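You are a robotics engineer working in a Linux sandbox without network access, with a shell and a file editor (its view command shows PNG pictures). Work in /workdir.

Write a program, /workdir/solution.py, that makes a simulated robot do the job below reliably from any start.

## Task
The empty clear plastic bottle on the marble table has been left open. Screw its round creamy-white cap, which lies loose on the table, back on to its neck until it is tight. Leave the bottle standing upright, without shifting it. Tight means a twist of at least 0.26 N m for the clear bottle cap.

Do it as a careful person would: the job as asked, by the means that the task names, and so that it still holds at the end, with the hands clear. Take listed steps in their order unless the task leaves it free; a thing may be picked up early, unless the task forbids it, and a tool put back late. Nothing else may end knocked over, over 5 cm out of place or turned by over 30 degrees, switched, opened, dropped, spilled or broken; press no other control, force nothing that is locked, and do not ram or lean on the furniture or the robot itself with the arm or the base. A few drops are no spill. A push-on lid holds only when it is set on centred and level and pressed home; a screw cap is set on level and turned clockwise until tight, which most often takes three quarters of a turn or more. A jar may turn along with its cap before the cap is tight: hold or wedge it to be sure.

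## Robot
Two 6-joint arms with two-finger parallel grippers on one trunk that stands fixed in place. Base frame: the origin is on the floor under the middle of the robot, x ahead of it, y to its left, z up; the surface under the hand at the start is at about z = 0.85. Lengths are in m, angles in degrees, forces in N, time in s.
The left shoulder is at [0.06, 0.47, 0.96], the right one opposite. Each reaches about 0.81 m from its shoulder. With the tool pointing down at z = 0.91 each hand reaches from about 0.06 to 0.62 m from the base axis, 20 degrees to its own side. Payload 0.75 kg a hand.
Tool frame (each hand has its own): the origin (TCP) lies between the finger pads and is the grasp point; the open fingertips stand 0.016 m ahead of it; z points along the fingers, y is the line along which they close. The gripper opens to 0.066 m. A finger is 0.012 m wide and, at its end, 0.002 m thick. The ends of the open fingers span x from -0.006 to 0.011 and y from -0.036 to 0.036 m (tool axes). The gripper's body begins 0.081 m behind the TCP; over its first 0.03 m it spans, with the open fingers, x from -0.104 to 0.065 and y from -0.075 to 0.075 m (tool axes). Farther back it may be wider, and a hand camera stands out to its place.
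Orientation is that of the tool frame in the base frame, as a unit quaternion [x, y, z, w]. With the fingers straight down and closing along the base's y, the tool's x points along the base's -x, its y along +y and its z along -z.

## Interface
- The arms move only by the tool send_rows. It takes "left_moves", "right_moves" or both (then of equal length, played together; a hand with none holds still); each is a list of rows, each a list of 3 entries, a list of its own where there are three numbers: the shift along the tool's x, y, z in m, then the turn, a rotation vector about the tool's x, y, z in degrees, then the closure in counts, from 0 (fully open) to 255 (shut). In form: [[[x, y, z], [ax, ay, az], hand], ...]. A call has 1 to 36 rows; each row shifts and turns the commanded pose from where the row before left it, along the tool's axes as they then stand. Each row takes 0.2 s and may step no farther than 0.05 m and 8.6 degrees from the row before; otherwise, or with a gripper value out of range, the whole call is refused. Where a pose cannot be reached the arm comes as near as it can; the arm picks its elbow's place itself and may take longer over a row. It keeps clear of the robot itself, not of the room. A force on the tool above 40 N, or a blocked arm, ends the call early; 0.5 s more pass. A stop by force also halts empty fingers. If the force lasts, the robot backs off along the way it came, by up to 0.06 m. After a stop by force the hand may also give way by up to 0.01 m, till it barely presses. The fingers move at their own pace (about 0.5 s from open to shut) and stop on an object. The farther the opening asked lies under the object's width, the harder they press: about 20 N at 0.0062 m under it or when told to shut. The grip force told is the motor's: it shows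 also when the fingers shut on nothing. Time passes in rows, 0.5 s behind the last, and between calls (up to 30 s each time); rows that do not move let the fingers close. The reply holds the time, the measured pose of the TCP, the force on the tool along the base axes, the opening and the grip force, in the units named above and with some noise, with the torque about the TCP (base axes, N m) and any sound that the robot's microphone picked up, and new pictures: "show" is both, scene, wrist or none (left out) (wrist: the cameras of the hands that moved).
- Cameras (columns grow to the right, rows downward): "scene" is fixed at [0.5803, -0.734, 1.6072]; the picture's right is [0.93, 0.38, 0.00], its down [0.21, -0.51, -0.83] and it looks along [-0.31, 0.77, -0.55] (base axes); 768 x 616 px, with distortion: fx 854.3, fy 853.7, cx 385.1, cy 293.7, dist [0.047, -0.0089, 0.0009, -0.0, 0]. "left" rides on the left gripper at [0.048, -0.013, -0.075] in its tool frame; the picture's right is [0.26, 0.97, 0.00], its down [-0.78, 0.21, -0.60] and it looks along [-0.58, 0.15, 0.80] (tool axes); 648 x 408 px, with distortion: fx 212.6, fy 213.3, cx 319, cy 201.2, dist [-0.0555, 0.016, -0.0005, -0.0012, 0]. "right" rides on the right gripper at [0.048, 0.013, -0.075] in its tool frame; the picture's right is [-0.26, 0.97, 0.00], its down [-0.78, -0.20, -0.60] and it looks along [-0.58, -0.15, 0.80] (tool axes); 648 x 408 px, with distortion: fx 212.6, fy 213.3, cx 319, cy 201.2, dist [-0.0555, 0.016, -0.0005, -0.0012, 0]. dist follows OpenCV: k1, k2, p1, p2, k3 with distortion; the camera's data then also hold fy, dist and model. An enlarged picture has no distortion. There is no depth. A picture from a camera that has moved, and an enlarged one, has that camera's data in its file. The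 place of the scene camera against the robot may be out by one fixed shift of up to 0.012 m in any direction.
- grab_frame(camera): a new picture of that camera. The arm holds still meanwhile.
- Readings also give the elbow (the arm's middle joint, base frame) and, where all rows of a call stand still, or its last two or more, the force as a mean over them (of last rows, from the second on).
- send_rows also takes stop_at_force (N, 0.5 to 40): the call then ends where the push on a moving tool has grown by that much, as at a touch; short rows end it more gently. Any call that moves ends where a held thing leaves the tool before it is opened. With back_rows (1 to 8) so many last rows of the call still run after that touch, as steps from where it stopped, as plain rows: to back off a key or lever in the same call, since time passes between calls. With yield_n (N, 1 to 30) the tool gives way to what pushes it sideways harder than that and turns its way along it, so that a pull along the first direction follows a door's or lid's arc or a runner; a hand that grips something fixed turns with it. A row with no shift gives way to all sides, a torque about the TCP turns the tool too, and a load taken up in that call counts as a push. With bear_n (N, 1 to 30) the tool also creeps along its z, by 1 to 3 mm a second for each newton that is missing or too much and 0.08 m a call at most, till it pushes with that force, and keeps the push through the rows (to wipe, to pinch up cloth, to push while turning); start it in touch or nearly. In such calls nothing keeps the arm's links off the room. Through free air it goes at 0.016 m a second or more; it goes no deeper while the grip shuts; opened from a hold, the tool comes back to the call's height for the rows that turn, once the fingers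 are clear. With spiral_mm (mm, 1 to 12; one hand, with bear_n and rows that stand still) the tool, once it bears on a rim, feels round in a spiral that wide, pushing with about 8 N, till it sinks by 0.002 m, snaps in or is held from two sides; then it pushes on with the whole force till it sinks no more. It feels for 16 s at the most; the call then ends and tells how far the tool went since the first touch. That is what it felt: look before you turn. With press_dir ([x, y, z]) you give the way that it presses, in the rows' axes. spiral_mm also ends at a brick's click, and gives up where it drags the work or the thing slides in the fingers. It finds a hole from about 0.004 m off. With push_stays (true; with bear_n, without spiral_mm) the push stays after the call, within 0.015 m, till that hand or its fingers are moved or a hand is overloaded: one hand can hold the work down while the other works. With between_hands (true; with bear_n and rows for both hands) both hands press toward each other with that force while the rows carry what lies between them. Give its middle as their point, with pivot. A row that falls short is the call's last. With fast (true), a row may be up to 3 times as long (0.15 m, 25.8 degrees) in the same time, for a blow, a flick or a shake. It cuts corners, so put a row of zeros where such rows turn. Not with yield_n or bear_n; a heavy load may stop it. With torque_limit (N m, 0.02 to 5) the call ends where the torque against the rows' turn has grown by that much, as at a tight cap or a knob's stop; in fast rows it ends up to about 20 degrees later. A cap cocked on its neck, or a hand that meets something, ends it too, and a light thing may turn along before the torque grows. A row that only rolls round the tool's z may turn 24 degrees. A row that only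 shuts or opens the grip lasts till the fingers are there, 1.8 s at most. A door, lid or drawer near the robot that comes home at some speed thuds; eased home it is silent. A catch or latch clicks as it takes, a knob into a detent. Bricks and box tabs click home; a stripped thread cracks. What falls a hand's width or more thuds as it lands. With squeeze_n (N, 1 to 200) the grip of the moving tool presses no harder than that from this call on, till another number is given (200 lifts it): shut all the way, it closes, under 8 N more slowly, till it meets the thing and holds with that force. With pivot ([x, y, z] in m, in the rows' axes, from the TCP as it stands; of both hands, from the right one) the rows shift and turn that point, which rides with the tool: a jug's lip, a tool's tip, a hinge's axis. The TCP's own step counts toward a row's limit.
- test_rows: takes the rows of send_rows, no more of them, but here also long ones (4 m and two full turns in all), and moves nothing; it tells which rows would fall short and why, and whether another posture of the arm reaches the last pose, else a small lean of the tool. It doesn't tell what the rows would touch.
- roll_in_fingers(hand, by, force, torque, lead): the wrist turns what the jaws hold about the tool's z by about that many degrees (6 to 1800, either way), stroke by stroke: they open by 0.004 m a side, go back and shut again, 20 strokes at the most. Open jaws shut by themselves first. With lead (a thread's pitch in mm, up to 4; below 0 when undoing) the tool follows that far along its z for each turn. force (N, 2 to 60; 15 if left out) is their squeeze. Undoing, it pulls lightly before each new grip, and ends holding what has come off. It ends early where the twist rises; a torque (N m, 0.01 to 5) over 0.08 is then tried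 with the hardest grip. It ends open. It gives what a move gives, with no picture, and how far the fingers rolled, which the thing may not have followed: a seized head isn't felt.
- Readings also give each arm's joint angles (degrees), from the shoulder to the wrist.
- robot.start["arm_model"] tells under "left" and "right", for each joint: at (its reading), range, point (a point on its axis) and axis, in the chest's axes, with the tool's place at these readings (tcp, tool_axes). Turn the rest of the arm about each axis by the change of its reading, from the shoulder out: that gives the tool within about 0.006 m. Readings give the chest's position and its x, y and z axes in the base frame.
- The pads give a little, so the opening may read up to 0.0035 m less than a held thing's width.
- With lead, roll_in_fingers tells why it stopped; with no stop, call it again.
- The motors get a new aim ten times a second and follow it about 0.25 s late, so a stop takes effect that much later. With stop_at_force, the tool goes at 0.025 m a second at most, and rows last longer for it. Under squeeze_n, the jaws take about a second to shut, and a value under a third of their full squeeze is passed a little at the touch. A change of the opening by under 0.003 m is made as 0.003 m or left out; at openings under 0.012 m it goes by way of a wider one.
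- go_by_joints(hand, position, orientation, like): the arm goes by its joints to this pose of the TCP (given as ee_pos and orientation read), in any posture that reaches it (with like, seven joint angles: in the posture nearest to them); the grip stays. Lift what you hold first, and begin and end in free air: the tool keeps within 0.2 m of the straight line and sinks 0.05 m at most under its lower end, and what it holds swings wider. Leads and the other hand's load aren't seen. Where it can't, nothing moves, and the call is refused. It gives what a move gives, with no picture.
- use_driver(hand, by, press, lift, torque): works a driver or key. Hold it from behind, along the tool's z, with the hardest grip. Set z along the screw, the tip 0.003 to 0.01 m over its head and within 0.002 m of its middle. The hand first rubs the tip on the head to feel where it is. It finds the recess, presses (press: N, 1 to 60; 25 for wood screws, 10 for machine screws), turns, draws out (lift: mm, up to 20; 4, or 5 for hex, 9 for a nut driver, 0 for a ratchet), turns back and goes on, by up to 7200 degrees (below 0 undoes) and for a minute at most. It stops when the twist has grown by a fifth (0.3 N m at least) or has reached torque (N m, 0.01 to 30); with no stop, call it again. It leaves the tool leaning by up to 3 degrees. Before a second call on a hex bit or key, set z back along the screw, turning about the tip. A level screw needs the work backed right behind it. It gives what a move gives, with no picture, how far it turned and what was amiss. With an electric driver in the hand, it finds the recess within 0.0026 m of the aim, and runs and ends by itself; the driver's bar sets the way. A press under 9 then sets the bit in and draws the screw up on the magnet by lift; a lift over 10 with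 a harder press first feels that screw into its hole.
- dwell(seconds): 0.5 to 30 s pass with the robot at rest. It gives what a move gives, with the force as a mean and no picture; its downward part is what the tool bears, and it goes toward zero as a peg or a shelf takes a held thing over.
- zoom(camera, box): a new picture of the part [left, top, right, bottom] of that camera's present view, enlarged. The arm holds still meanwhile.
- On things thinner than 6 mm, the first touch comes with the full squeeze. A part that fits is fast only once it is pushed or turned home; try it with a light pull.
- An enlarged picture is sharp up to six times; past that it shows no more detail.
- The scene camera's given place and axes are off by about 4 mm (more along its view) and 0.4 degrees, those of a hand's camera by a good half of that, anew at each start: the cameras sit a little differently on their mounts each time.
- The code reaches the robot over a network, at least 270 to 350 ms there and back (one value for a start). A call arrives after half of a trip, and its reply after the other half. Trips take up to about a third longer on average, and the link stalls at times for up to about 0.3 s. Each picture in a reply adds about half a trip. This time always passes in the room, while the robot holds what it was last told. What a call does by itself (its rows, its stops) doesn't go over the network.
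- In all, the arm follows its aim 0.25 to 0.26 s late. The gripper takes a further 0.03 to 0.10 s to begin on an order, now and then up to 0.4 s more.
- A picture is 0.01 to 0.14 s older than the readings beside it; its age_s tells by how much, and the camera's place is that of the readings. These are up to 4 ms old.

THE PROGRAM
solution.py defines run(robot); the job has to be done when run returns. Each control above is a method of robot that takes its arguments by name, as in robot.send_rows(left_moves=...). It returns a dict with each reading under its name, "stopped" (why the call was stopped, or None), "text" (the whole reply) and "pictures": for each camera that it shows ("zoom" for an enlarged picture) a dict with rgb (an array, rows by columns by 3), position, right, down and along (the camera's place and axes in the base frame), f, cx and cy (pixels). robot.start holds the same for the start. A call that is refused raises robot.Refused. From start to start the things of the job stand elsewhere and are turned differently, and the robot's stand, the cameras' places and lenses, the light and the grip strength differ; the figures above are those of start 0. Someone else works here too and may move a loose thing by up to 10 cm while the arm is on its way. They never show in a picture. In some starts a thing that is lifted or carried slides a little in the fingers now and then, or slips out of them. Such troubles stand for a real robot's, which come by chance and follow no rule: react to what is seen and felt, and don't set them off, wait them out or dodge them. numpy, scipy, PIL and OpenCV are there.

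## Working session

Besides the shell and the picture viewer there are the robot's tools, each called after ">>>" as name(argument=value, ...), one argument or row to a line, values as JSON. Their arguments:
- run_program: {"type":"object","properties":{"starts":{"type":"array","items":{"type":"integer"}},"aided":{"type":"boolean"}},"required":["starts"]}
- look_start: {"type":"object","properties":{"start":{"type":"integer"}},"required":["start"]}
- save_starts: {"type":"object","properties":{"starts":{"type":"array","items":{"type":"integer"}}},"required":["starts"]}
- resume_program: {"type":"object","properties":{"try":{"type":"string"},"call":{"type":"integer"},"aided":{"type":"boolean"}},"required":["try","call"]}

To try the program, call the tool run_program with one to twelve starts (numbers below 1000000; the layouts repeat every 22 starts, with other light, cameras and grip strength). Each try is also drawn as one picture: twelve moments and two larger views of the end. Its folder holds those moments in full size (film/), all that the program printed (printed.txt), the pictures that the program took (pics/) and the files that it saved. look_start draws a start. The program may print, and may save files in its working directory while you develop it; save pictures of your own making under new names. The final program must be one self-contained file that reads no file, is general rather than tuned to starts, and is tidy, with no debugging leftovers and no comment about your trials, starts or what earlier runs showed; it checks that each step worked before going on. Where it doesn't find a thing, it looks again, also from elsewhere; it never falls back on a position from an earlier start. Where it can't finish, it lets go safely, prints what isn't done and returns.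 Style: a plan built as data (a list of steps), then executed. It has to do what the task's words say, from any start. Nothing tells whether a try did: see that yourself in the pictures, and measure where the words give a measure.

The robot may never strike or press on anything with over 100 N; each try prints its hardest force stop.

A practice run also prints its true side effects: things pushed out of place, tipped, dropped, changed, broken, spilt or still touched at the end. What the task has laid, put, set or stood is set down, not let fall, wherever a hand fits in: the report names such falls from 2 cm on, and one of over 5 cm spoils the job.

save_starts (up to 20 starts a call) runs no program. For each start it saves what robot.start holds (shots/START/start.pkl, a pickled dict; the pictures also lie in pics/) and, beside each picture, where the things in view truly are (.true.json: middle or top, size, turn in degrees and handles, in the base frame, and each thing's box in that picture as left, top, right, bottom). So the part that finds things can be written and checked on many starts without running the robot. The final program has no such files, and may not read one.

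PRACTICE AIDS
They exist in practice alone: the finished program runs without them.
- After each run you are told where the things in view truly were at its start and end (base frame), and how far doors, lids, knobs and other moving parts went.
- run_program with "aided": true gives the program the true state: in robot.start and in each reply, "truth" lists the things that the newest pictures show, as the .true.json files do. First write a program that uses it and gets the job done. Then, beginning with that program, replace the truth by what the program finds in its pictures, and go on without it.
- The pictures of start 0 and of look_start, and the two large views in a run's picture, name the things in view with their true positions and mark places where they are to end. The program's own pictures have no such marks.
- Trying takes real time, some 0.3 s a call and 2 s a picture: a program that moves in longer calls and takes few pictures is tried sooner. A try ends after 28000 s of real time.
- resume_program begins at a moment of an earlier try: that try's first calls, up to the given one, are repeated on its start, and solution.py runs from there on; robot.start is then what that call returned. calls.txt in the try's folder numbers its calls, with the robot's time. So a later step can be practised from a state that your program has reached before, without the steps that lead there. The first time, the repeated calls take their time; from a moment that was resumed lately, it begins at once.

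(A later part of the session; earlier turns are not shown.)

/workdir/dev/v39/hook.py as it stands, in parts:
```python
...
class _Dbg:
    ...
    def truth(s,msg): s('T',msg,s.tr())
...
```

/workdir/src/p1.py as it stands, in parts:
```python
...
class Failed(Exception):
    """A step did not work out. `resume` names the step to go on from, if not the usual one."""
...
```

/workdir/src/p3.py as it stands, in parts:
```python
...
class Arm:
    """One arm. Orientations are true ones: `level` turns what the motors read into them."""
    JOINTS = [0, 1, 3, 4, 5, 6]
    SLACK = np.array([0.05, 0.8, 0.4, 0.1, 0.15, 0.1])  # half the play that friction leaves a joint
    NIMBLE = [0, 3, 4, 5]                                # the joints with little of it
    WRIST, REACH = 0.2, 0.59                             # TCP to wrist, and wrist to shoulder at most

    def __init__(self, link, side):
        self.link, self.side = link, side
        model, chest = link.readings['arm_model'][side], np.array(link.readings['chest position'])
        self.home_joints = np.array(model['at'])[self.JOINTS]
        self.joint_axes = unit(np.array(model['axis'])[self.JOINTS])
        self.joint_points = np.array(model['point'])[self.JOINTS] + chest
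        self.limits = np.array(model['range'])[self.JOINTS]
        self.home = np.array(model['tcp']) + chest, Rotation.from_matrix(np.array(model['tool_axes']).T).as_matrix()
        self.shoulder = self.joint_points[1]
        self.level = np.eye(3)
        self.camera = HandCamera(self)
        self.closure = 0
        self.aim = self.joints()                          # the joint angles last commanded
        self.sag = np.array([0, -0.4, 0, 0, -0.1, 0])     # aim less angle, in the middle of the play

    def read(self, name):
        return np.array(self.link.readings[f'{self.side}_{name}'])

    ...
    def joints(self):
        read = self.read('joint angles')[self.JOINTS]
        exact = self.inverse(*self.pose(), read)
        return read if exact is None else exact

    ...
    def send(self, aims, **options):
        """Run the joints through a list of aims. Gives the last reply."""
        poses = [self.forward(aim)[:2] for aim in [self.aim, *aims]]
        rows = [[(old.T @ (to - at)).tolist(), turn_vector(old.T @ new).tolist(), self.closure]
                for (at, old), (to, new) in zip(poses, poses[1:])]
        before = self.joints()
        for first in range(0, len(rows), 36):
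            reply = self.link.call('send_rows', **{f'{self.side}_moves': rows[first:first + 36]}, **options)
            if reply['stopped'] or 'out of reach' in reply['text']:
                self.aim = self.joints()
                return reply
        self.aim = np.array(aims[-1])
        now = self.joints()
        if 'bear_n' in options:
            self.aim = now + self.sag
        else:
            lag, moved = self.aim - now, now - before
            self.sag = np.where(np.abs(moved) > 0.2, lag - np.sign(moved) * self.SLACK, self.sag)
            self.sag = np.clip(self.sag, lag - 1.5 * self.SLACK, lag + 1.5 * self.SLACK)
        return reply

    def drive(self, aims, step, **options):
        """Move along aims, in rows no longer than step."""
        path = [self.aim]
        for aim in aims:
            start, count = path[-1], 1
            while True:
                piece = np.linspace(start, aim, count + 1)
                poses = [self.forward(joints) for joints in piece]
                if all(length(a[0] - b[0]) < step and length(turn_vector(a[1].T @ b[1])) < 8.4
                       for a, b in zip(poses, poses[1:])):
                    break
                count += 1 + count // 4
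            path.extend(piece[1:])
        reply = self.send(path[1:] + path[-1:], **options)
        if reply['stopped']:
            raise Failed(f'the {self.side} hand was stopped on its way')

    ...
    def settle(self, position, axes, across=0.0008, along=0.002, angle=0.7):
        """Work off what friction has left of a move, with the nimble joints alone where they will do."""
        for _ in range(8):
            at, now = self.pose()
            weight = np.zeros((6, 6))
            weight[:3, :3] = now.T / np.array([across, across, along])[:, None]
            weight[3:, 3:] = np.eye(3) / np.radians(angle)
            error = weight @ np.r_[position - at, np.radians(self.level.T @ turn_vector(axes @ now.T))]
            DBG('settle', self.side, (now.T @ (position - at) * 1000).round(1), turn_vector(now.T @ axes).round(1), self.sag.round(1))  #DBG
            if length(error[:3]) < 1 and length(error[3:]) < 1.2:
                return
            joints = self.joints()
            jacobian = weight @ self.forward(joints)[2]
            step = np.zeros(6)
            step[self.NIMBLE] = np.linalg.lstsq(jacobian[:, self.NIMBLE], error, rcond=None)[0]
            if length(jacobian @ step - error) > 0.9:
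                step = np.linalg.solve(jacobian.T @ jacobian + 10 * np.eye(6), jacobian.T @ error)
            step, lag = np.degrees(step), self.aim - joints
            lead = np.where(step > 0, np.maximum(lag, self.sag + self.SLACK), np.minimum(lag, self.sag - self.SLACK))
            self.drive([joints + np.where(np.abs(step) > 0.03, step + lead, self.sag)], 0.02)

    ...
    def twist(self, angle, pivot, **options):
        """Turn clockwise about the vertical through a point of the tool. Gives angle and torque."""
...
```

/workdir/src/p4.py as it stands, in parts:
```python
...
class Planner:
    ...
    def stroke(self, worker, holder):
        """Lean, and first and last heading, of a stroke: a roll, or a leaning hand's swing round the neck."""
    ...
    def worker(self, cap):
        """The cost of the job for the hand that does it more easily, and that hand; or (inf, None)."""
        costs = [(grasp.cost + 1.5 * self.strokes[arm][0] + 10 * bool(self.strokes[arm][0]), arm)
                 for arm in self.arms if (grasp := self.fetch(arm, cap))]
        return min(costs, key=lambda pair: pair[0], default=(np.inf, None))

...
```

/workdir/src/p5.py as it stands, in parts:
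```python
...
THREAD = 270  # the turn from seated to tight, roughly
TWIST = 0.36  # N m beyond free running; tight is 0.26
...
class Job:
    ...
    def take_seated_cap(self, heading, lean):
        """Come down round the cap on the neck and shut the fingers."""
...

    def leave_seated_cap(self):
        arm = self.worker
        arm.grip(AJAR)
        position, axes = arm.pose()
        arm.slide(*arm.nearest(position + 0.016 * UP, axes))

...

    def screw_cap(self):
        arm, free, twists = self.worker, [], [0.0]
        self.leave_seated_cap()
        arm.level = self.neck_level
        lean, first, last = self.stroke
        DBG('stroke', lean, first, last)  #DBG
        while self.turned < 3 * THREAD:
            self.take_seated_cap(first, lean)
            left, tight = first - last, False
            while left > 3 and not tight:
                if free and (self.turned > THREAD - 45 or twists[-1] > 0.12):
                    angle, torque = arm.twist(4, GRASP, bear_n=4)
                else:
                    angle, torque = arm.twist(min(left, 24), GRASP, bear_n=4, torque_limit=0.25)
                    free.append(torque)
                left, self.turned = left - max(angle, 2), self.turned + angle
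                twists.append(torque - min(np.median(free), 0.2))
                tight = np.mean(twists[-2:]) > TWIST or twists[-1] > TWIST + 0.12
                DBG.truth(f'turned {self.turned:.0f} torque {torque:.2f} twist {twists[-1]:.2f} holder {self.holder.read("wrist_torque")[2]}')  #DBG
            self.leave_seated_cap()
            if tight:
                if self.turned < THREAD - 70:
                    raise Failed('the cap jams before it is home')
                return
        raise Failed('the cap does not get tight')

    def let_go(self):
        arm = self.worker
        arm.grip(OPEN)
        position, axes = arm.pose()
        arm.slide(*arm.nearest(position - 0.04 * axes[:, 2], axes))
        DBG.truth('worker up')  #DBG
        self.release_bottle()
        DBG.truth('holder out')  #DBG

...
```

```bash
cd /workdir; for d in runs/032* runs/033* runs/046* runs/047_start20 runs/048_start{5,16,21}; do echo $d; grep 'T turned' $d/log.txt | tail -10 | awk '{printf "%s:%s/%s ", $4,$6,$10} END {print ""}'; grep settle $d/log.txt | sed 's/  */ /g' | awk 'NR%12==1' | sed 's/.*settle \(.\).*\] \[/\1[/' | tr '\n' ' '; echo; done
```

```text
runs/032_start15
248:0.08/0.06 252:0.08/-0.15 256:0.11/0.01 260:0.10/-0.16 264:0.16/-0.02 267:0.24/-0.24 271:0.30/-0.24 275:0.41/-0.36 279:0.43/-0.28 282:0.54/-0.52 
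l[-0.2 -0.9 -0.3 -0.1 -0.3 0.1] r[ 0.3 -3.8 -1.4 0.1 0.7 -0.5] 
runs/032_start18
207:0.11/-0.09 231:0.13/-0.11 235:0.11/-0.05 240:0.14/-0.14 243:0.15/-0.05 247:0.22/-0.19 251:0.29/-0.24 255:0.38/-0.27 258:0.45/-0.33 262:0.55/-0.44 
l[ 0.2 -0.7 -0.5 0.3 -0.5 -0.4] r[ 1.2 -1.2 -1.1 -0.3 1.4 1.1] l[-0.4 -1.4 0.2 -0.2 -3.5 0.3] 
runs/032_start20
243:0.07/-0.12 247:0.10/-0.12 251:0.09/-0.02 255:0.09/-0.07 259:0.14/-0.07 263:0.22/-0.14 267:0.30/-0.22 270:0.33/-0.24 274:0.46/-0.28 278:0.47/-0.31 
r[-1. -0.7 -0.3 -1. -0.8 0.5] l[ 0.1 -1.5 -1.2 -0.2 1.1 0.3] l[ 0.1 -1.7 -0.7 -0.3 0.5 0.2] 
runs/032_start8
207:0.07/-0.05 232:0.11/-0.11 236:0.08/-0.02 240:0.08/-0.05 243:0.14/-0.08 247:0.26/-0.16 251:0.28/-0.19 255:0.36/-0.27 258:0.46/-0.32 262:0.53/-0.38 
l[ 0.2 -1. -0.5 0.4 0.1 -0.3] r[ 0.6 -1. -0.2 -0. 0.2 0.3] 
runs/033_start15

r[-0.1 -0.2 0.1 0.1 -0.2 0. ] 
runs/033_start4
248:0.08/-0.06 252:0.12/0.04 256:0.09/-0.04 260:0.11/-0.07 264:0.17/-0.2 267:0.27/-0.14 271:0.33/-0.31 275:0.43/-0.22 279:0.45/-0.44 282:0.56/-0.37 
l[-0.8 -1.4 1.5 0.2 -0.8 -0.8] r[-0.3 -0.7 -0.4 -0.1 -0.6 0.1] l[ 1.6 -2.3 -0.6 0.3 -1.6 1.2] 
runs/046_start18
283:-0.02/0.03 287:-0.00/-0.02 291:-0.04/0.02 294:0.04/0.0 298:0.06/0.02 302:0.07/-0.01 306:0.08/0.01 310:-0.03/0.01 314:0.03/0.0 318:-0.03/0.01 
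l[-0.6 -1.6 0.5 -0.5 -3.4 0.2] 
runs/047_start20
240:0.18/-0.02 244:0.04/0.01 248:0.08/0.01 251:0.19/-0.17 255:0.15/-0.1 259:0.26/-0.33 263:0.45/-0.3 266:0.39/-0.42 270:0.47/-0.41 274:0.68/-0.5 
l[ 0.1 0.6 0.6 0.2 -0.6 -0.1] r[-3. -0.9 -0.9 -3.6 -0.1 2.3] l[ 0.7 -3.5 -3.6 -0.3 1.5 0.2] l[ 1.7 -12. -6.7 -0.8 4.7 0.4] 
runs/048_start5
231:0.12/0.01 235:0.08/-0.13 240:0.08/-0.06 243:0.13/-0.13 247:0.18/-0.11 251:0.26/-0.27 255:0.37/-0.37 258:0.34/-0.33 262:0.49/-0.37 266:0.58/-0.49 
r[ 0.2 0.1 -0.9 -0. 0.4 0. ] l[-1.9 -1.3 -0.5 -3.1 0.1 2.4] r[ 0. -0.6 0.3 -0.2 -0.3 0.2] 
runs/048_start16
192:0.03/0.0 216:0.03/-0.01 240:0.06/-0.08 243:0.03/-0.03 247:0.08/-0.18 251:0.12/-0.18 255:0.19/-0.29 258:0.34/-0.35 262:0.36/-0.41 266:0.47/-0.46 
r[-0.3 -0.7 0.6 0.4 -0.3 -0.2] r[-0.3 -2.4 3.1 0.6 -2. -0.2] r[-0.7 -2.3 -1.4 0.1 1. 0.1] r[-1.7 -2.4 -5. 2.8 2.3 0.1] 
runs/048_start21
232:0.05/0.02 236:0.15/-0.02 240:0.07/-0.01 244:0.14/-0.06 247:0.23/-0.11 252:0.29/-0.19 255:0.41/-0.21 259:0.42/-0.29 263:0.43/-0.34 267:0.52/-0.33 
r[ 0.1 -0.5 0.2 -0.2 -0.1 0.4] l[-0.4 -2.1 4.2 -1. -3.7 1. ] r[-0.2 -0.9 -0.1 0.2 -0.8 -0.8] 
```

```bash
cd /workdir; cp -r src dev/v48; python - <<'E'
import re
p='src/p3.py'; s=open(p).read()
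s=s.replace("""    SLACK = np.array([0.05, 0.8, 0.4, 0.1, 0.15, 0.1])  # half the play that friction leaves a joint
    NIMBLE = [0, 3, 4, 5]                                # the joints with little of it
    WRIST, REACH = 0.2, 0.59                             # TCP to wrist, and wrist to shoulder at most
""","""    SLACK = np.array([0.05, 0.8, 0.4, 0.1, 0.15, 0.1])  # half the play that friction leaves a joint
    SAG = np.array([0, -0.4, 0, 0, -0.1, 0])            # its aim less its angle, in the middle of the play
    NIMBLE = [0, 3, 4, 5]                               # the joints with little play
    WRIST, REACH = 0.2, 0.59                            # TCP to wrist, and wrist to shoulder at most
""")
s=s.replace("""        self.aim = self.joints()                          # the joint angles last commanded
        self.sag = np.array([0, -0.4, 0, 0, -0.1, 0])     # aim less angle, in the middle of the play
""","""        self.aim = self.joints()  # the joint angles from which the next rows are reckoned
""")
old=s[s.index("        self.aim = np.array(aims[-1])\n"):s.index("    def drive(")]
s=s.replace(old,"""        now = self.joints()
        play = np.where(np.abs(now - before) > 0.2, np.sign(now - before) * self.SLACK,
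                        np.clip(aims[-1] - now - self.SAG, -1.5 * self.SLACK, 1.5 * self.SLACK))
        self.aim = now + self.SAG + (0 if 'bear_n' in options else play)
        return reply

""")
s=s.replace(", self.sag.round(1))  #DBG",")  #DBG").replace('self.sag','self.SAG')
open(p,'w').write(s)

p='src/p5.py'; s=open(p).read()
old=s[s.index("    def screw_cap(self):"):s.index("    def let_go(self):")]
s=s.replace(old,"""    def screw_cap(self):
        \"\"\"Turn stroke by stroke. A thread may bind under one grip, so the next one has to find it tight as well.\"\"\"
        free, was_tight = [], False
        self.leave_seated_cap()
        self.worker.level = self.neck_level
        DBG('stroke', *self.stroke)  #DBG
        while self.turned < 3 * THREAD:
            before = self.turned
            tight = self.turn_seated_cap(free)
            if tight and was_tight and self.turned - before < 20:
                if self.turned < THREAD - 50:
                    raise Failed('the cap jams before it is home')
                return
            was_tight = tight
        raise Failed('the cap does not get tight')

""")
s=s.replace("""    def leave_seated_cap(self):
""","""    def turn_seated_cap(self, free):
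        \"\"\"Make one stroke; `free` gathers the torques of free running. Gives whether it met the full twist.\"\"\"
        arm, (lean, first, last) = self.worker, self.stroke
        self.take_seated_cap(first, lean)
        left, twists, tight = first - last, [0.0], False
        while left > 3 and not tight:
            if free and (self.turned > THREAD - 45 or abs(twists[-1]) > 0.12):
                angle, torque = arm.twist(4, GRASP, bear_n=4)
            else:
                angle, torque = arm.twist(min(left, 24), GRASP, bear_n=4, torque_limit=0.25)
                free.append(torque)
            left, self.turned = left - max(angle, 2), self.turned + angle
            twists.append(torque - np.clip(np.median(free), 0, 0.2))
            tight = np.mean(twists[-2:]) > TWIST or twists[-1] > TWIST + 0.12
            DBG.truth(f'turned {self.turned:.0f} torque {torque:.2f} twist {twists[-1]:.2f} holder {self.holder.read("wrist_torque")[2]}')  #DBG
        self.leave_seated_cap()
        return tight

    def leave_seated_cap(self):
""")
open(p,'w').write(s)
E
grep -n 'sag' src/p*.py; dev/mk x5
```

```text
1635 solution.py
```

>>> run_program(
  starts=[3,6,20,10,4],
  aided=true,
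)

```text
start 3: the program ran to its end; ended at 480 s after 343 calls; force stops 0; side effects: none; picture: runs/052_start3/film.png
truly, at the start (base frame, m): clear bottle middle [0.425, -0.131, 0.906], turned 148.0 degrees; clear bottle cap middle [0.52, -0.04, 0.858], turned -90.0 degrees; scale tare button middle [0.594, 0.015, 0.869], slid to -0.0 (shut 0.0, open 0.002); short stirring stick middle [0.6, -0.419, 0.896], turned -3.0 degrees; mint-stained paper cup middle [0.594, -0.416, 0.892], turned -90.0 degrees; clean paper cup middle [0.6, 0.25, 0.892], turned -80.0 degrees; steel plate middle [0.633, -0.253, 0.864], turned -90.0 degrees; steel plate middle [0.633, -0.252, 0.86], turned -90.0 degrees; clean paper cup middle [0.59, 0.345, 0.892], turned -125.0 degrees; scale middle [0.68, 0.07, 0.859], turned -90.0 degrees
truly, at the end (base frame, m): clear bottle middle [0.442, -0.073, 0.906], turned 144.0 degrees; clear bottle cap middle [0.442, -0.073, 0.957], turned -22.0 degrees; clean paper cup middle [0.59, 0.345, 0.892], turned -125.0 degrees; clean paper cup middle [0.6, 0.25, 0.892], turned -80.0 degrees
truly, parts that move: scale tare button slides from 0 (shut) to 2 (open) mm: -0 at the start, -0 to -0 on the way, -0 at the end
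The cap is tight on the upright bottle.

start 6: the program ran to its end; ended at 402 s after 279 calls; force stops 0; side effects: none; picture: runs/052_start6/film.png
truly, at the start (base frame, m): clear bottle middle [0.372, 0.06, 0.906], turned -43.0 degrees; clear bottle cap middle [0.52, 0.01, 0.858], turned -90.0 degrees; scale tare button middle [0.594, 0.065, 0.869], slid to -0.0 (shut 0.0, open 0.002); clean paper cup middle [0.6, 0.3, 0.892], turned -80.0 degrees; clean paper cup middle [0.59, 0.395, 0.892], turned -125.0 degrees; scale middle [0.68, 0.12, 0.859], turned -90.0 degrees; steel plate middle [0.633, -0.203, 0.864], turned -90.0 degrees; steel plate middle [0.633, -0.202, 0.86], turned -90.0 degrees
truly, at the end (base frame, m): clear bottle middle [0.451, 0.1, 0.906], turned -33.0 degrees; clear bottle cap middle [0.451, 0.1, 0.958], turned 58.0 degrees; short stirring stick middle [0.6, -0.369, 0.896], turned -3.0 degrees; mint-stained paper cup middle [0.594, -0.366, 0.892], turned -90.0 degrees; clean paper cup middle [0.6, 0.3, 0.892], turned -80.0 degrees; clean paper cup middle [0.59, 0.395, 0.892], turned -125.0 degrees
truly, parts that move: scale tare button slides from 0 (shut) to 2 (open) mm: -0 at the start, -0 to -0 on the way, -0 at the end
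The cap is tight on the upright bottle.

start 20: the program ran to its end; ended at 474 s after 327 calls; force stops 1, the hardest at 40 N; side effects: none; picture: runs/052_start20/film.png
truly, at the start (base frame, m): clear bottle middle [0.395, 0.004, 0.906], turned 99.0 degrees; clear bottle cap middle [0.47, 0.11, 0.858], turned -90.0 degrees; scale tare button middle [0.544, 0.165, 0.869], slid to -0.0 (shut 0.0, open 0.002); steel plate middle [0.583, -0.103, 0.864], turned -90.0 degrees; steel plate middle [0.583, -0.102, 0.86], turned -90.0 degrees; clean paper cup middle [0.55, 0.4, 0.892], turned -80.0 degrees; scale middle [0.63, 0.22, 0.859], turned -90.0 degrees; short stirring stick middle [0.55, -0.269, 0.896], turned -3.0 degrees; mint-stained paper cup middle [0.544, -0.266, 0.892], turned -90.0 degrees; clean paper cup middle [0.54, 0.495, 0.892], turned -125.0 degrees; purple-stained paper cup middle [0.643, -0.233, 0.892], turned -90.0 degrees
truly, at the end (base frame, m): clear bottle middle [0.432, 0.004, 0.906], turned 92.0 degrees; clear bottle cap middle [0.432, 0.004, 0.957], turned -41.0 degrees; short stirring stick middle [0.55, -0.269, 0.896], turned -3.0 degrees; mint-stained paper cup middle [0.544, -0.266, 0.892], turned -90.0 degrees; clean paper cup middle [0.55, 0.4, 0.892], turned -80.0 degrees; scale tare button middle [0.544, 0.165, 0.869], slid to -0.0 (shut 0.0, open 0.002); clean paper cup middle [0.54, 0.495, 0.892], turned -125.0 degrees
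truly, parts that move: scale tare button slides from 0 (shut) to 2 (open) mm: -0 at the start, -0 to -0 on the way, -0 at the end
The cap is tight on the upright bottle.

start 10: the program ran to its end; ended at 396 s after 269 calls; force stops 0; side effects: none; picture: runs/052_start10/film.png
truly, at the start (base frame, m): clear bottle middle [0.357, 0.051, 0.906], turned 88.0 degrees; clear bottle cap middle [0.47, 0.01, 0.858], turned -90.0 degrees; scale tare button middle [0.544, 0.065, 0.869], slid to -0.0 (shut 0.0, open 0.002); steel plate middle [0.583, -0.203, 0.864], turned -90.0 degrees; steel plate middle [0.583, -0.202, 0.86], turned -90.0 degrees; clean paper cup middle [0.55, 0.3, 0.892], turned -80.0 degrees; mint-stained paper cup middle [0.545, -0.366, 0.892], turned -90.0 degrees; short stirring stick middle [0.55, -0.369, 0.896], turned -3.0 degrees; scale middle [0.63, 0.12, 0.859], turned -90.0 degrees
truly, at the end (base frame, m): clear bottle middle [0.423, 0.088, 0.906], turned 88.0 degrees; clear bottle cap middle [0.423, 0.088, 0.957], turned -24.0 degrees; short stirring stick middle [0.55, -0.369, 0.896], turned -3.0 degrees; mint-stained paper cup middle [0.545, -0.366, 0.892], turned -90.0 degrees; clean paper cup middle [0.55, 0.3, 0.892], turned -80.0 degrees; clean paper cup middle [0.54, 0.395, 0.892], turned -125.0 degrees; steel plate middle [0.583, -0.203, 0.864], turned -90.0 degrees; steel plate middle [0.583, -0.202, 0.86], turned -90.0 degrees
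truly, parts that move: scale tare button slides from 0 (shut) to 2 (open) mm: -0 at the start, -0 to -0 on the way, -0 at the end
The cap is tight on the upright bottle.

start 4: the program crashed; ended at 46 s after 32 calls; force stops 0; side effects: clear bottle is still touched; picture: runs/052_start4/film.png
truly, at the start (base frame, m): clear bottle middle [0.365, 0.073, 0.906], turned 77.0 degrees; clear bottle cap middle [0.47, 0.06, 0.858], turned -90.0 degrees; scale tare button middle [0.544, 0.115, 0.869], slid to -0.0 (shut 0.0, open 0.002); steel plate middle [0.583, -0.153, 0.864], turned -90.0 degrees; clean paper cup middle [0.55, 0.35, 0.892], turned -80.0 degrees; steel plate middle [0.583, -0.152, 0.86], turned -90.0 degrees; clean paper cup middle [0.54, 0.445, 0.892], turned -125.0 degrees; mint-stained paper cup middle [0.545, -0.316, 0.892], turned -90.0 degrees; scale middle [0.63, 0.17, 0.859], turned -90.0 degrees
truly, at the end (base frame, m): clear bottle middle [0.364, 0.074, 0.92], turned 76.0 degrees; clear bottle cap middle [0.47, 0.06, 0.858], turned -90.0 degrees; scale tare button middle [0.544, 0.115, 0.869], slid to -0.0 (shut 0.0, open 0.002); scale middle [0.63, 0.17, 0.859], turned -90.0 degrees; steel plate middle [0.583, -0.153, 0.864], turned -90.0 degrees; steel plate middle [0.583, -0.152, 0.86], turned -90.0 degrees; clean paper cup middle [0.55, 0.35, 0.892], turned -80.0 degrees; short stirring stick middle [0.55, -0.319, 0.896], turned -3.0 degrees; mint-stained paper cup middle [0.545, -0.316, 0.892], turned -90.0 degrees; clean paper cup middle [0.54, 0.445, 0.892], turned -125.0 degrees; clean stirring stick middle [0.675, 0.37, 0.855], turned -88.0 degrees
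truly, parts that move: scale tare button slides from 0 (shut) to 2 (open) mm: -0 at the start, -0 to -0 on the way, -0 at the end
Traceback (most recent call last):
  File "solution.py", line 1631, in run
    arm.slide(p+.025*UP,A); p=to+0.10*UP; arm.slide(p+.025*UP,A,step=.015); arm.go(p+.004*UP,A,step=.005,across=.002); arm.press(2); arm.grip(OPEN); arm.slide(*arm.nearest(p+.05*UP,A))
    ~~~~~~~~~^^^^^^^^^^^^^
  File "solution.py", line 685, in slide
    self.drive([b + self.SAG + self.SLACK * np.clip((b - a) / 0.1, -1, 1)
    ~~~~~~~~~~^^^^^^^^^^^^^^^^^^^^^^^^^^^^^^^^^^^^^^^^^^^^^^^^^^^^^^^^^^^
  File "solution.py", line 654, in drive
    raise Failed(f'the {self.side} hand was stopped on its way')
<run_path>.Failed: the left hand was stopped on its way
```

```bash
cd /workdir; python dev/sm.py 052; for s in 3 6 20 10; do echo; echo == $s; dev/lg 052_start$s | grep -E 'T turned|stroke|FAILED|#|before regrip' | sed 's/tle\[/ /; s/T turned//; s/torque//; s/twist//; s/holder//' | cut -c1-150 | tail -32; done; dev/lg 052_start4 | tail -8
```

```text
052_start3 SETDOWN F0.58 F0.67 g13,12 ^0.16 w53 (0.5,5) v (1.6,-0) @ (1.1,-10) rel t1 p-10 lean8 sh4 turned 268 tw [0.40, 0.45, 0.44] true 266 z0.957 t0 sh3
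052_start4 !!LEFT[32]
052_start6 SETDOWN F0.56 F0.69 g12,12 w55 (0.9,5) v (0.7,-2) @ (0.1,-8) rel t1 p-17 lean8 sh5 turned 236 tw [0.41, 0.36, 0.41] true 226 z0.958 t0 sh4
052_start10 SETDOWN F0.7 F0.73 g9,9 w56 (1.3,5) (1.2,4) v (0.3,-2) @ (0.8,-7) rel t1 p-14 lean0 sh6 turned 268 tw [0.42, 0.43, 0.50] true 266 z0.957 t0 sh6
052_start20 F0.56 F0.74 g19,18 w57 (1.5,5) (0.7,4) v (1.4,-4) (0.2,-8) rel t1 p-21 lean20 !!FORCE[198] sh11 turned 312 tw [0.31, 0.34, 0.57] true 297 z0.957 t0 sh11

== 3
[224] # send_rows None ['the right tool went since the first touch: [0.0018, 0.0006, -0.0001]']
[230] stroke 8 116.51842538783157 66.51842538783157
[236] T before regrip  0.442, -0.074, 0.906] y147.0 t0 cap[0.442, -0.074, 0.96] y-112.0 t0
[238]  24  0.07  0.00  -0.01  0.443, -0.074, 0.906] y147.0 t0 cap[0.443, -0.074, 0.96] y-137.0 t0
[239]  48  0.06  -0.01  -0.06  0.443, -0.074, 0.906] y147.0 t0 cap[0.443, -0.074, 0.96] y-161.0 t0
[252] T before regrip  0.442, -0.074, 0.906] y147.0 t0 cap[0.442, -0.074, 0.96] y-161.0 t0
[254]  72  0.03  -0.03  -0.07  0.442, -0.074, 0.906] y147.0 t0 cap[0.442, -0.074, 0.959] y175.0 t0
[255]  96  0.10  0.04  -0.04  0.442, -0.074, 0.906] y147.0 t0 cap[0.442, -0.074, 0.959] y151.0 t0
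[264] T before regrip  0.442, -0.074, 0.906] y147.0 t0 cap[0.442, -0.074, 0.959] y151.0 t0
[266]  119  0.03  -0.03  0.01  0.442, -0.074, 0.906] y147.0 t0 cap[0.443, -0.074, 0.959] y127.0 t0
[267]  143  0.07  0.01  -0.01  0.442, -0.074, 0.906] y147.0 t0 cap[0.443, -0.074, 0.958] y103.0 t0
[281] T before regrip  0.442, -0.074, 0.906] y146.0 t0 cap[0.442, -0.074, 0.959] y103.0 t0
[283]  167  0.05  -0.00  -0.07  0.442, -0.074, 0.906] y147.0 t0 cap[0.442, -0.073, 0.958] y79.0 t0
[284]  191  0.03  -0.02  0.02  0.443, -0.073, 0.906] y147.0 t0 cap[0.443, -0.073, 0.958] y54.0 t0
[298] T before regrip  0.442, -0.074, 0.906] y146.0 t0 cap[0.442, -0.074, 0.958] y54.0 t0
[300]  215  0.03  -0.02  -0.06  0.443, -0.074, 0.906] y146.0 t0 cap[0.443, -0.074, 0.958] y30.0 t0
[301]  239  0.03  -0.02  -0.06  0.443, -0.074, 0.906] y147.0 t0 cap[0.443, -0.074, 0.957] y6.0 t0
[310] T before regrip  0.442, -0.074, 0.906] y147.0 t0 cap[0.442, -0.074, 0.957] y6.0 t0
[312]  243  0.07  0.03  -0.04  0.442, -0.074, 0.906] y147.0 t0 cap[0.442, -0.074, 0.957] y3.0 t0
[313]  247  0.10  0.06  -0.11  0.442, -0.074, 0.906] y147.0 t0 cap[0.442, -0.074, 0.957] y-1.0 t1
[314]  250  0.21  0.17  -0.16  0.442, -0.074, 0.906] y147.0 t0 cap[0.442, -0.074, 0.957] y-5.0 t1
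[315]  254  0.32  0.27  -0.26  0.442, -0.074, 0.906] y146.0 t0 cap[0.442, -0.074, 0.957] y-9.0 t1
[316]  258  0.39  0.34  -0.38  0.442, -0.074, 0.906] y146.0 t0 cap[0.442, -0.074, 0.957] y-12.0 t0
[317]  262  0.44  0.40  -0.36  0.442, -0.074, 0.906] y146.0 t0 cap[0.442, -0.074, 0.957] y-16.0 t0
[323] T before regrip  0.442, -0.074, 0.906] y146.0 t0 cap[0.442, -0.074, 0.957] y-16.0 t0
[325]  264  0.49  0.45  -0.27  0.443, -0.074, 0.906] y145.0 t0 cap[0.443, -0.074, 0.957] y-18.0 t0
[326]  268  0.49  0.44  -0.44  0.443, -0.073, 0.906] y144.0 t0 cap[0.443, -0.073, 0.957] y-22.0 t0

== 6
[191] # send_rows None ['the left tool went since the first touch: [-0.0016, 0.0024, -0.0006]']
[197] stroke 8 -64.20299956501403 -114.20299956501403
[203] T before regrip  0.452, 0.1, 0.906] y-33.0 t0 cap[0.452, 0.1, 0.96] y-76.0 t0
[205]  23  0.11  0.00  0.07  0.452, 0.1, 0.906] y-33.0 t0 cap[0.452, 0.1, 0.96] y-100.0 t0
[206]  47  0.12  0.01  0.02  0.452, 0.1, 0.906] y-33.0 t0 cap[0.452, 0.1, 0.959] y-123.0 t0
[212] T before regrip  0.453, 0.1, 0.906] y-33.0 t0 cap[0.453, 0.1, 0.96] y-123.0 t0
[214]  70  0.14  0.02  0.08  0.452, 0.1, 0.906] y-33.0 t1 cap[0.452, 0.101, 0.96] y-146.0 t1
[215]  95  0.15  0.02  0.02  0.453, 0.1, 0.906] y-33.0 t0 cap[0.453, 0.1, 0.959] y-170.0 t0
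[222] T before regrip  0.453, 0.1, 0.906] y-33.0 t0 cap[0.453, 0.1, 0.959] y-170.0 t0
[224]  118  0.12  -0.00  -0.08  0.452, 0.101, 0.906] y-33.0 t0 cap[0.452, 0.101, 0.959] y167.0 t1
[225]  142  0.15  0.01  0.0  0.452, 0.1, 0.906] y-33.0 t0 cap[0.452, 0.1, 0.958] y144.0 t0
[232] T before regrip  0.453, 0.1, 0.906] y-33.0 t0 cap[0.453, 0.1, 0.959] y144.0 t0
[234]  166  0.10  -0.02  0.01  0.452, 0.1, 0.906] y-33.0 t0 cap[0.452, 0.101, 0.959] y120.0 t1
[235]  190  0.18  0.05  -0.06  0.453, 0.1, 0.906] y-33.0 t0 cap[0.453, 0.1, 0.958] y96.0 t0
[242] T before regrip  0.453, 0.099, 0.906] y-33.0 t0 cap[0.453, 0.1, 0.958] y96.0 t0
[244] # send_rows stopped in row 3 (left hand): the  grew by the amount asked; the commanded pose is now the measured one []
[244]  201  -0.21  -0.33  0.19  0.452, 0.1, 0.906] y-33.0 t0 cap[0.451, 0.101, 0.958] y85.0 t1
[245]  202  0.27  0.14  -0.06  0.452, 0.1, 0.906] y-33.0 t0 cap[0.452, 0.1, 0.958] y83.0 t0
[246]  206  0.34  0.22  -0.25  0.452, 0.1, 0.906] y-33.0 t0 cap[0.452, 0.101, 0.958] y80.0 t0
[247]  210  0.30  0.17  -0.13  0.452, 0.1, 0.906] y-33.0 t0 cap[0.452, 0.1, 0.958] y76.0 t0
[248]  214  0.29  0.17  -0.17  0.452, 0.1, 0.906] y-33.0 t0 cap[0.452, 0.1, 0.958] y72.0 t0
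[249]  218  0.31  0.19  -0.15  0.453, 0.1, 0.906] y-33.0 t0 cap[0.453, 0.1, 0.958] y68.0 t0
[250]  222  0.32  0.19  -0.26  0.453, 0.1, 0.906] y-33.0 t0 cap[0.453, 0.1, 0.958] y64.0 t0
[251]  226  0.54  0.41  -0.38  0.453, 0.1, 0.906] y-33.0 t0 cap[0.453, 0.1, 0.958] y61.0 t0
[252]  230  0.53  0.41  -0.39  0.453, 0.1, 0.906] y-33.0 t0 cap[0.453, 0.1, 0.958] y59.0 t0
[259] T before regrip  0.452, 0.1, 0.906] y-33.0 t0 cap[0.452, 0.1, 0.958] y59.0 t0
[261]  232  0.49  0.36  -0.31  0.452, 0.1, 0.906] y-33.0 t0 cap[0.452, 0.1, 0.958] y59.0 t0
[262]  236  0.53  0.41  -0.49  0.453, 0.1, 0.906] y-33.0 t0 cap[0.453, 0.1, 0.958] y58.0 t0

== 20
[220] T before regrip  0.43, 0.003, 0.906] y104.0 t0 cap[0.43, 0.003, 0.959] y173.0 t0
[222]  120  0.03  -0.03  0.0  0.43, 0.003, 0.906] y104.0 t1 cap[0.429, 0.003, 0.96] y148.0 t1
[223]  143  0.16  0.08  0.12  0.431, 0.002, 0.906] y104.0 t0 cap[0.43, 0.002, 0.959] y125.0 t1
[233] T before regrip  0.43, 0.003, 0.906] y104.0 t0 cap[0.43, 0.003, 0.959] y125.0 t0
[235]  167  0.03  -0.03  0.12  0.431, 0.003, 0.906] y104.0 t1 cap[0.431, 0.003, 0.959] y101.0 t1
[236]  191  0.15  0.07  -0.08  0.432, 0.001, 0.906] y104.0 t0 cap[0.432, 0.001, 0.958] y78.0 t1
[250] T before regrip  0.43, 0.003, 0.906] y104.0 t0 cap[0.43, 0.003, 0.959] y78.0 t0
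[252]  215  0.06  -0.01  0.08  0.429, 0.004, 0.906] y104.0 t0 cap[0.429, 0.004, 0.958] y54.0 t1
[253]  238  0.34  0.26  -0.27  0.431, 0.002, 0.906] y104.0 t1 cap[0.431, 0.002, 0.958] y31.0 t1
[265] T before regrip  0.43, 0.003, 0.906] y104.0 t0 cap[0.43, 0.003, 0.958] y31.0 t0
[267]  242  0.02  -0.07  0.01  0.431, 0.002, 0.907] y104.0 t1 cap[0.431, 0.002, 0.959] y27.0 t1
[268]  246  0.00  -0.08  -0.08  0.432, 0.001, 0.906] y104.0 t0 cap[0.432, 0.001, 0.958] y24.0 t0
[269]  249  0.04  -0.04  -0.08  0.432, 0.001, 0.906] y104.0 t1 cap[0.432, 0.001, 0.958] y20.0 t1
[270]  254  0.05  -0.03  0.07  0.433, 0.001, 0.906] y104.0 t0 cap[0.432, 0.001, 0.958] y15.0 t0
[271]  258  0.09  0.01  -0.1  0.432, 0.001, 0.906] y104.0 t0 cap[0.432, 0.001, 0.958] y12.0 t0
[272]  262  0.06  -0.03  -0.04  0.433, 0.001, 0.906] y104.0 t0 cap[0.433, 0.001, 0.957] y7.0 t0
[273]  266  0.08  -0.00  -0.03  0.433, 0.001, 0.906] y104.0 t0 cap[0.432, 0.001, 0.957] y4.0 t0
[274]  270  0.14  0.06  -0.04  0.433, 0.001, 0.906] y104.0 t0 cap[0.432, 0.001, 0.957] y-1.0 t0
[275]  273  0.14  0.06  0.05  0.433, 0.001, 0.906] y104.0 t0 cap[0.433, 0.001, 0.957] y-4.0 t0
[276]  277  0.24  0.16  -0.03  0.433, 0.001, 0.906] y103.0 t0 cap[0.433, 0.001, 0.957] y-8.0 t0
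[277]  281  0.30  0.22  -0.12  0.433, 0.001, 0.906] y103.0 t0 cap[0.433, 0.001, 0.957] y-12.0 t0
[278]  285  0.35  0.27  -0.16  0.433, 0.0, 0.906] y103.0 t0 cap[0.433, 0.0, 0.957] y-15.0 t0
[279]  288  0.47  0.38  -0.46  0.433, 0.0, 0.906] y103.0 t0 cap[0.434, 0.0, 0.957] y-19.0 t0
[292] T before regrip  0.431, 0.003, 0.906] y104.0 t0 cap[0.431, 0.003, 0.957] y-18.0 t0
[294]  291  0.35  0.27  -0.2  0.431, 0.002, 0.906] y103.0 t0 cap[0.432, 0.002, 0.957] y-21.0 t0
[295]  295  0.41  0.33  -0.34  0.432, 0.002, 0.906] y102.0 t0 cap[0.432, 0.002, 0.957] y-25.0 t0
[296]  299  0.47  0.38  -0.41  0.432, 0.002, 0.906] y102.0 t0 cap[0.432, 0.002, 0.957] y-28.0 t0
[297]  303  0.49  0.40  -0.3  0.432, 0.002, 0.906] y100.0 t0 cap[0.432, 0.002, 0.957] y-33.0 t0
[309] T before regrip  0.432, 0.003, 0.906] y100.0 t0 cap[0.431, 0.003, 0.957] y-32.0 t0
[311]  305  0.39  0.31  -0.48  0.432, 0.003, 0.906] y97.0 t0 cap[0.432, 0.003, 0.957] y-35.0 t0
[312]  309  0.42  0.34  -0.34  0.432, 0.003, 0.906] y94.0 t0 cap[0.433, 0.003, 0.957] y-39.0 t0
[313]  312  0.65  0.57  -0.58  0.432, 0.003, 0.906] y91.0 t0 cap[0.432, 0.003, 0.957] y-41.0 t0

== 10
[199] # send_rows None ['the left tool went since the first touch: [0.001, -0.0001, -0.0001]']
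[205] stroke 0 118.25241160905898 -41.74758839094102
[210] T before regrip  0.423, 0.088, 0.906] y88.0 t0 cap[0.423, 0.088, 0.96] y-118.0 t0
[212]  23  0.09  0.00  -0.06  0.423, 0.088, 0.906] y88.0 t0 cap[0.422, 0.088, 0.96] y-141.0 t0
[213]  47  0.09  -0.00  -0.06  0.423, 0.088, 0.906] y88.0 t0 cap[0.422, 0.088, 0.96] y-165.0 t1
[214]  71  0.07  -0.02  -0.13  0.423, 0.088, 0.906] y88.0 t0 cap[0.422, 0.088, 0.959] y171.0 t1
[215]  95  0.04  -0.04  -0.04  0.423, 0.087, 0.906] y88.0 t0 cap[0.423, 0.088, 0.959] y147.0 t1
[216]  119  0.07  0.00  -0.02  0.423, 0.087, 0.906] y88.0 t0 cap[0.423, 0.088, 0.959] y123.0 t1
[217]  143  0.07  -0.00  0.02  0.423, 0.087, 0.906] y88.0 t0 cap[0.423, 0.088, 0.958] y99.0 t1
[218]  160  0.02  -0.05  -0.07  0.423, 0.087, 0.906] y88.0 t0 cap[0.424, 0.087, 0.958] y82.0 t1
[231] T before regrip  0.423, 0.088, 0.906] y88.0 t0 cap[0.423, 0.088, 0.958] y82.0 t0
[233]  184  0.11  0.05  -0.05  0.423, 0.088, 0.906] y88.0 t0 cap[0.422, 0.088, 0.958] y58.0 t0
[234]  208  0.09  0.02  -0.17  0.423, 0.088, 0.906] y88.0 t0 cap[0.422, 0.088, 0.958] y34.0 t1
[235]  232  0.08  0.01  -0.04  0.423, 0.088, 0.906] y88.0 t0 cap[0.422, 0.088, 0.958] y11.0 t1
[236]  236  0.10  0.02  -0.02  0.423, 0.088, 0.906] y88.0 t1 cap[0.422, 0.088, 0.958] y6.0 t1
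[237]  240  0.09  0.02  -0.05  0.423, 0.088, 0.906] y88.0 t0 cap[0.423, 0.088, 0.957] y2.0 t1
[238]  244  0.19  0.11  -0.07  0.423, 0.088, 0.906] y88.0 t0 cap[0.423, 0.088, 0.957] y-1.0 t1
[239]  247  0.15  0.08  -0.01  0.423, 0.088, 0.906] y88.0 t0 cap[0.423, 0.088, 0.957] y-5.0 t0
[240]  251  0.26  0.19  -0.17  0.423, 0.088, 0.906] y88.0 t0 cap[0.423, 0.088, 0.957] y-8.0 t0
[241]  255  0.33  0.25  -0.22  0.423, 0.087, 0.906] y88.0 t0 cap[0.423, 0.088, 0.957] y-12.0 t0
[242]  258  0.45  0.37  -0.34  0.424, 0.087, 0.906] y88.0 t0 cap[0.424, 0.087, 0.957] y-16.0 t0
[243]  262  0.50  0.42  -0.41  0.424, 0.087, 0.906] y88.0 t0 cap[0.424, 0.087, 0.957] y-19.0 t0
[249] T before regrip  0.424, 0.088, 0.906] y88.0 t0 cap[0.424, 0.088, 0.957] y-19.0 t0
[251]  264  0.50  0.43  -0.39  0.424, 0.088, 0.906] y88.0 t0 cap[0.424, 0.088, 0.957] y-21.0 t0
[252]  268  0.57  0.50  -0.5  0.424, 0.088, 0.906] y88.0 t0 cap[0.424, 0.088, 0.957] y-24.0 t0
[23] neck [ 0.3624 0.071 0.8494 -0.0014 -0.0017] [ 2.9832 -1.7583 -0.0023] [ 3.2666 -1.6449 -0.0096]
[25] settle left [0.5 2.4 2.3] [ 0. -0.2 0.3]
[26] settle left [-0.3 1.2 -3.1] [ 0.1 -0.3 -0.2]
[27] settle left [-0.7 -1.6 -1.7] [ 0.1 -0.3 -0.2]
[28] settle left [ 1.3 -0.6 -1.7] [-0.3 0.2 -0. ]
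[29] settle left [-1.5 -1.7 -0.6] [ 0.3 -0.4 0.6]
[30] settle left [-1.2 -0. -0.1] [-0. -0.3 -0.2]
[32] # send_rows stopped in row 3 (left hand): the held thing left the tool; the commanded pose is now the measured one []
```

```bash
cd /workdir; for r in 018 019 020 021 022 023 024 025 026 027 028 029 030 031 032 033 047 048 052; do python dev/sm.py $r 2>/dev/null | grep turned | sed -E 's/^([^ ]*).* (v .*rel t[0-9]*).*(lean[0-9]*).*(turned.*)/\1 \3 \2 \4/' | cut -c1-150; done
```

```text
026_start2 lean0 v (1.0,-4) (0.7,-10) rel t0 turned 262 tw [0.27, 0.38, 0.36] true 262 z0.957 t0 sh5
026_start3 lean0 v (1.5,1) @ (0.5,-6) rel t0 turned 262 tw [0.26, 0.38, 0.48] true 262 z0.957 t0 sh5
026_start4 lean0 v (2.9,-0) @ (0.6,-10) rel t0 turned 266 tw [0.28, 0.38, 0.42] true 265 z0.957 t0 sh7
026_start5 lean0 v (1.3,-2) @ (0.6,-10) rel t1 turned 266 tw [0.32, 0.38, 0.44] true 264 z0.957 t0 sh4
026_start16 lean0 v (1.1,-4) (0.4,-9) rel t0 turned 262 tw [0.27, 0.35, 0.42] true 261 z0.957 t0 sh5
028_start4 lean0 v (0.9,-6) (0.2,-7) rel t0 turned 262 tw [0.23, 0.33, 0.43] true 260 z0.957 t0 sh5
028_start6 lean0 v (1.1,-4) (0.4,-9) rel t0 turned 278 tw [0.17, 0.31, 0.44] true 276 z0.957 t0 sh4
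028_start7 lean0 v (1.3,-4) (0.7,-9) rel t0 turned 278 tw [0.30, 0.36, 0.39] true 277 z0.957 t0 sh3
028_start9 lean0 v (1.0,-1) @ !!FORCE[93] (0.8,-10) rel t0 turned 270 tw [0.36, 0.27, 0.47] true 265 z0.957 t0 sh6
028_start18 lean8 v (1.5,-0) @ (0.7,-9) rel t0 turned 282 tw [0.30, 0.39, 0.40] true 281 z0.957 t0 sh7
029_start0 lean0 v (1.2,-1) @ (1.1,-8) rel t0 turned 277 tw [0.31, 0.38, 0.44] true 278 z0.957 t0 sh5
029_start8 lean0 v (0.6,-3) @ (0.7,-9) rel t0 turned 278 tw [0.21, 0.35, 0.40] true 275 z0.957 t0 sh4
029_start10 lean0 v (1.2,-5) (0.4,-9) rel t0 turned 262 tw [0.26, 0.34, 0.44] true 262 z0.957 t0 sh6
029_start11 lean0 v (1.1,-5) (0.1,-8) rel t0 turned 262 tw [0.26, 0.33, 0.45] true 260 z0.957 t0 sh4
029_start12 lean0 v (1.6,-5) (0.5,-9) rel t0 turned 278 tw [0.27, 0.37, 0.42] true 276 z0.957 t0 sh5
029_start13 lean0 v (0.4,-4) (0.1,-9) rel t0 turned 282 tw [0.32, 0.32, 0.46] true 279 z0.957 t0 sh5
029_start14 lean0 v (0.2,-4) (0.1,-8) rel t0 turned 262 tw [0.32, 0.32, 0.40] true 260 z0.957 t0 sh2
029_start17 lean0 v (0.6,-3) @ (0.4,-9) rel t0 turned 262 tw [0.23, 0.40, 0.47] true 262 z0.957 t0 sh7
029_start19 lean0 v (0.6,-6) (0.9,-10) rel t0 turned 262 tw [0.22, 0.30, 0.43] true 261 z0.957 t0 sh3
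029_start20 lean6 v (0.3,-0) @ (0.5,-9) rel t0 turned None tw [] true 0 z0.96 t0 sh13
032_start8 lean0 v (0.6,-5) (0.2,-8) rel t0 turned 262 tw [0.28, 0.37, 0.44] true 262 z0.957 t0 sh4
032_start15 lean0 v (0.7,-3) @ (0.4,-9) rel t0 turned 282 tw [0.31, 0.33, 0.44] true 281 z0.957 t0 sh5
032_start18 lean0 v (0.4,-7) (0.2,-7) rel t1 turned 262 tw [0.29, 0.36, 0.45] true 262 z0.957 t0 sh4
032_start20 lean0 v (0.4,-4) (0.7,-8) rel t1 turned 278 tw [0.23, 0.37, 0.38] true 276 z0.957 t0 sh5
033_start4 lean0 v (2.2,-1) @ (0.5,-9) rel t1 turned 282 tw [0.34, 0.36, 0.47] true 278 z0.957 t0 sh6
047_start20 lean22 v (0.7,-6) (0.1,-9) rel t0 turned 274 tw [0.26, 0.34, 0.54] true 270 z0.957 t0 sh9
048_start5 lean0 v (3.2,0) @ (2.4,-7) rel t9 turned 266 tw [0.25, 0.40, 0.49] true 265 z0.957 t0 sh4
048_start6 lean10 v (1.1,-3) @ (0.8,-6) rel t2 turned 234 tw [-0.23, 0.17, 0.49] true 215 z0.958 t0 sh4
048_start16 lean10 v (1.6,2) @ (0.5,-10) rel t0 turned 266 tw [0.31, 0.33, 0.44] true 265 z0.957 t0 sh4
048_start21 lean0 v (1.3,-4) (0.3,-8) rel t0 turned 267 tw [0.34, 0.35, 0.45] true 262 z0.957 t0 sh6
052_start3 lean8 v (1.6,-0) @ (1.1,-10) rel t1 turned 268 tw [0.40, 0.45, 0.44] true 266 z0.957 t0 sh3
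052_start6 lean8 v (0.7,-2) @ (0.1,-8) rel t1 turned 236 tw [0.41, 0.36, 0.41] true 226 z0.958 t0 sh4
052_start10 lean0 v (0.3,-2) @ (0.8,-7) rel t1 turned 268 tw [0.42, 0.43, 0.50] true 266 z0.957 t0 sh6
052_start20 lean20 v (1.4,-4) (0.2,-8) rel t1 turned 312 tw [0.31, 0.34, 0.57] true 297 z0.957 t0 sh11
```

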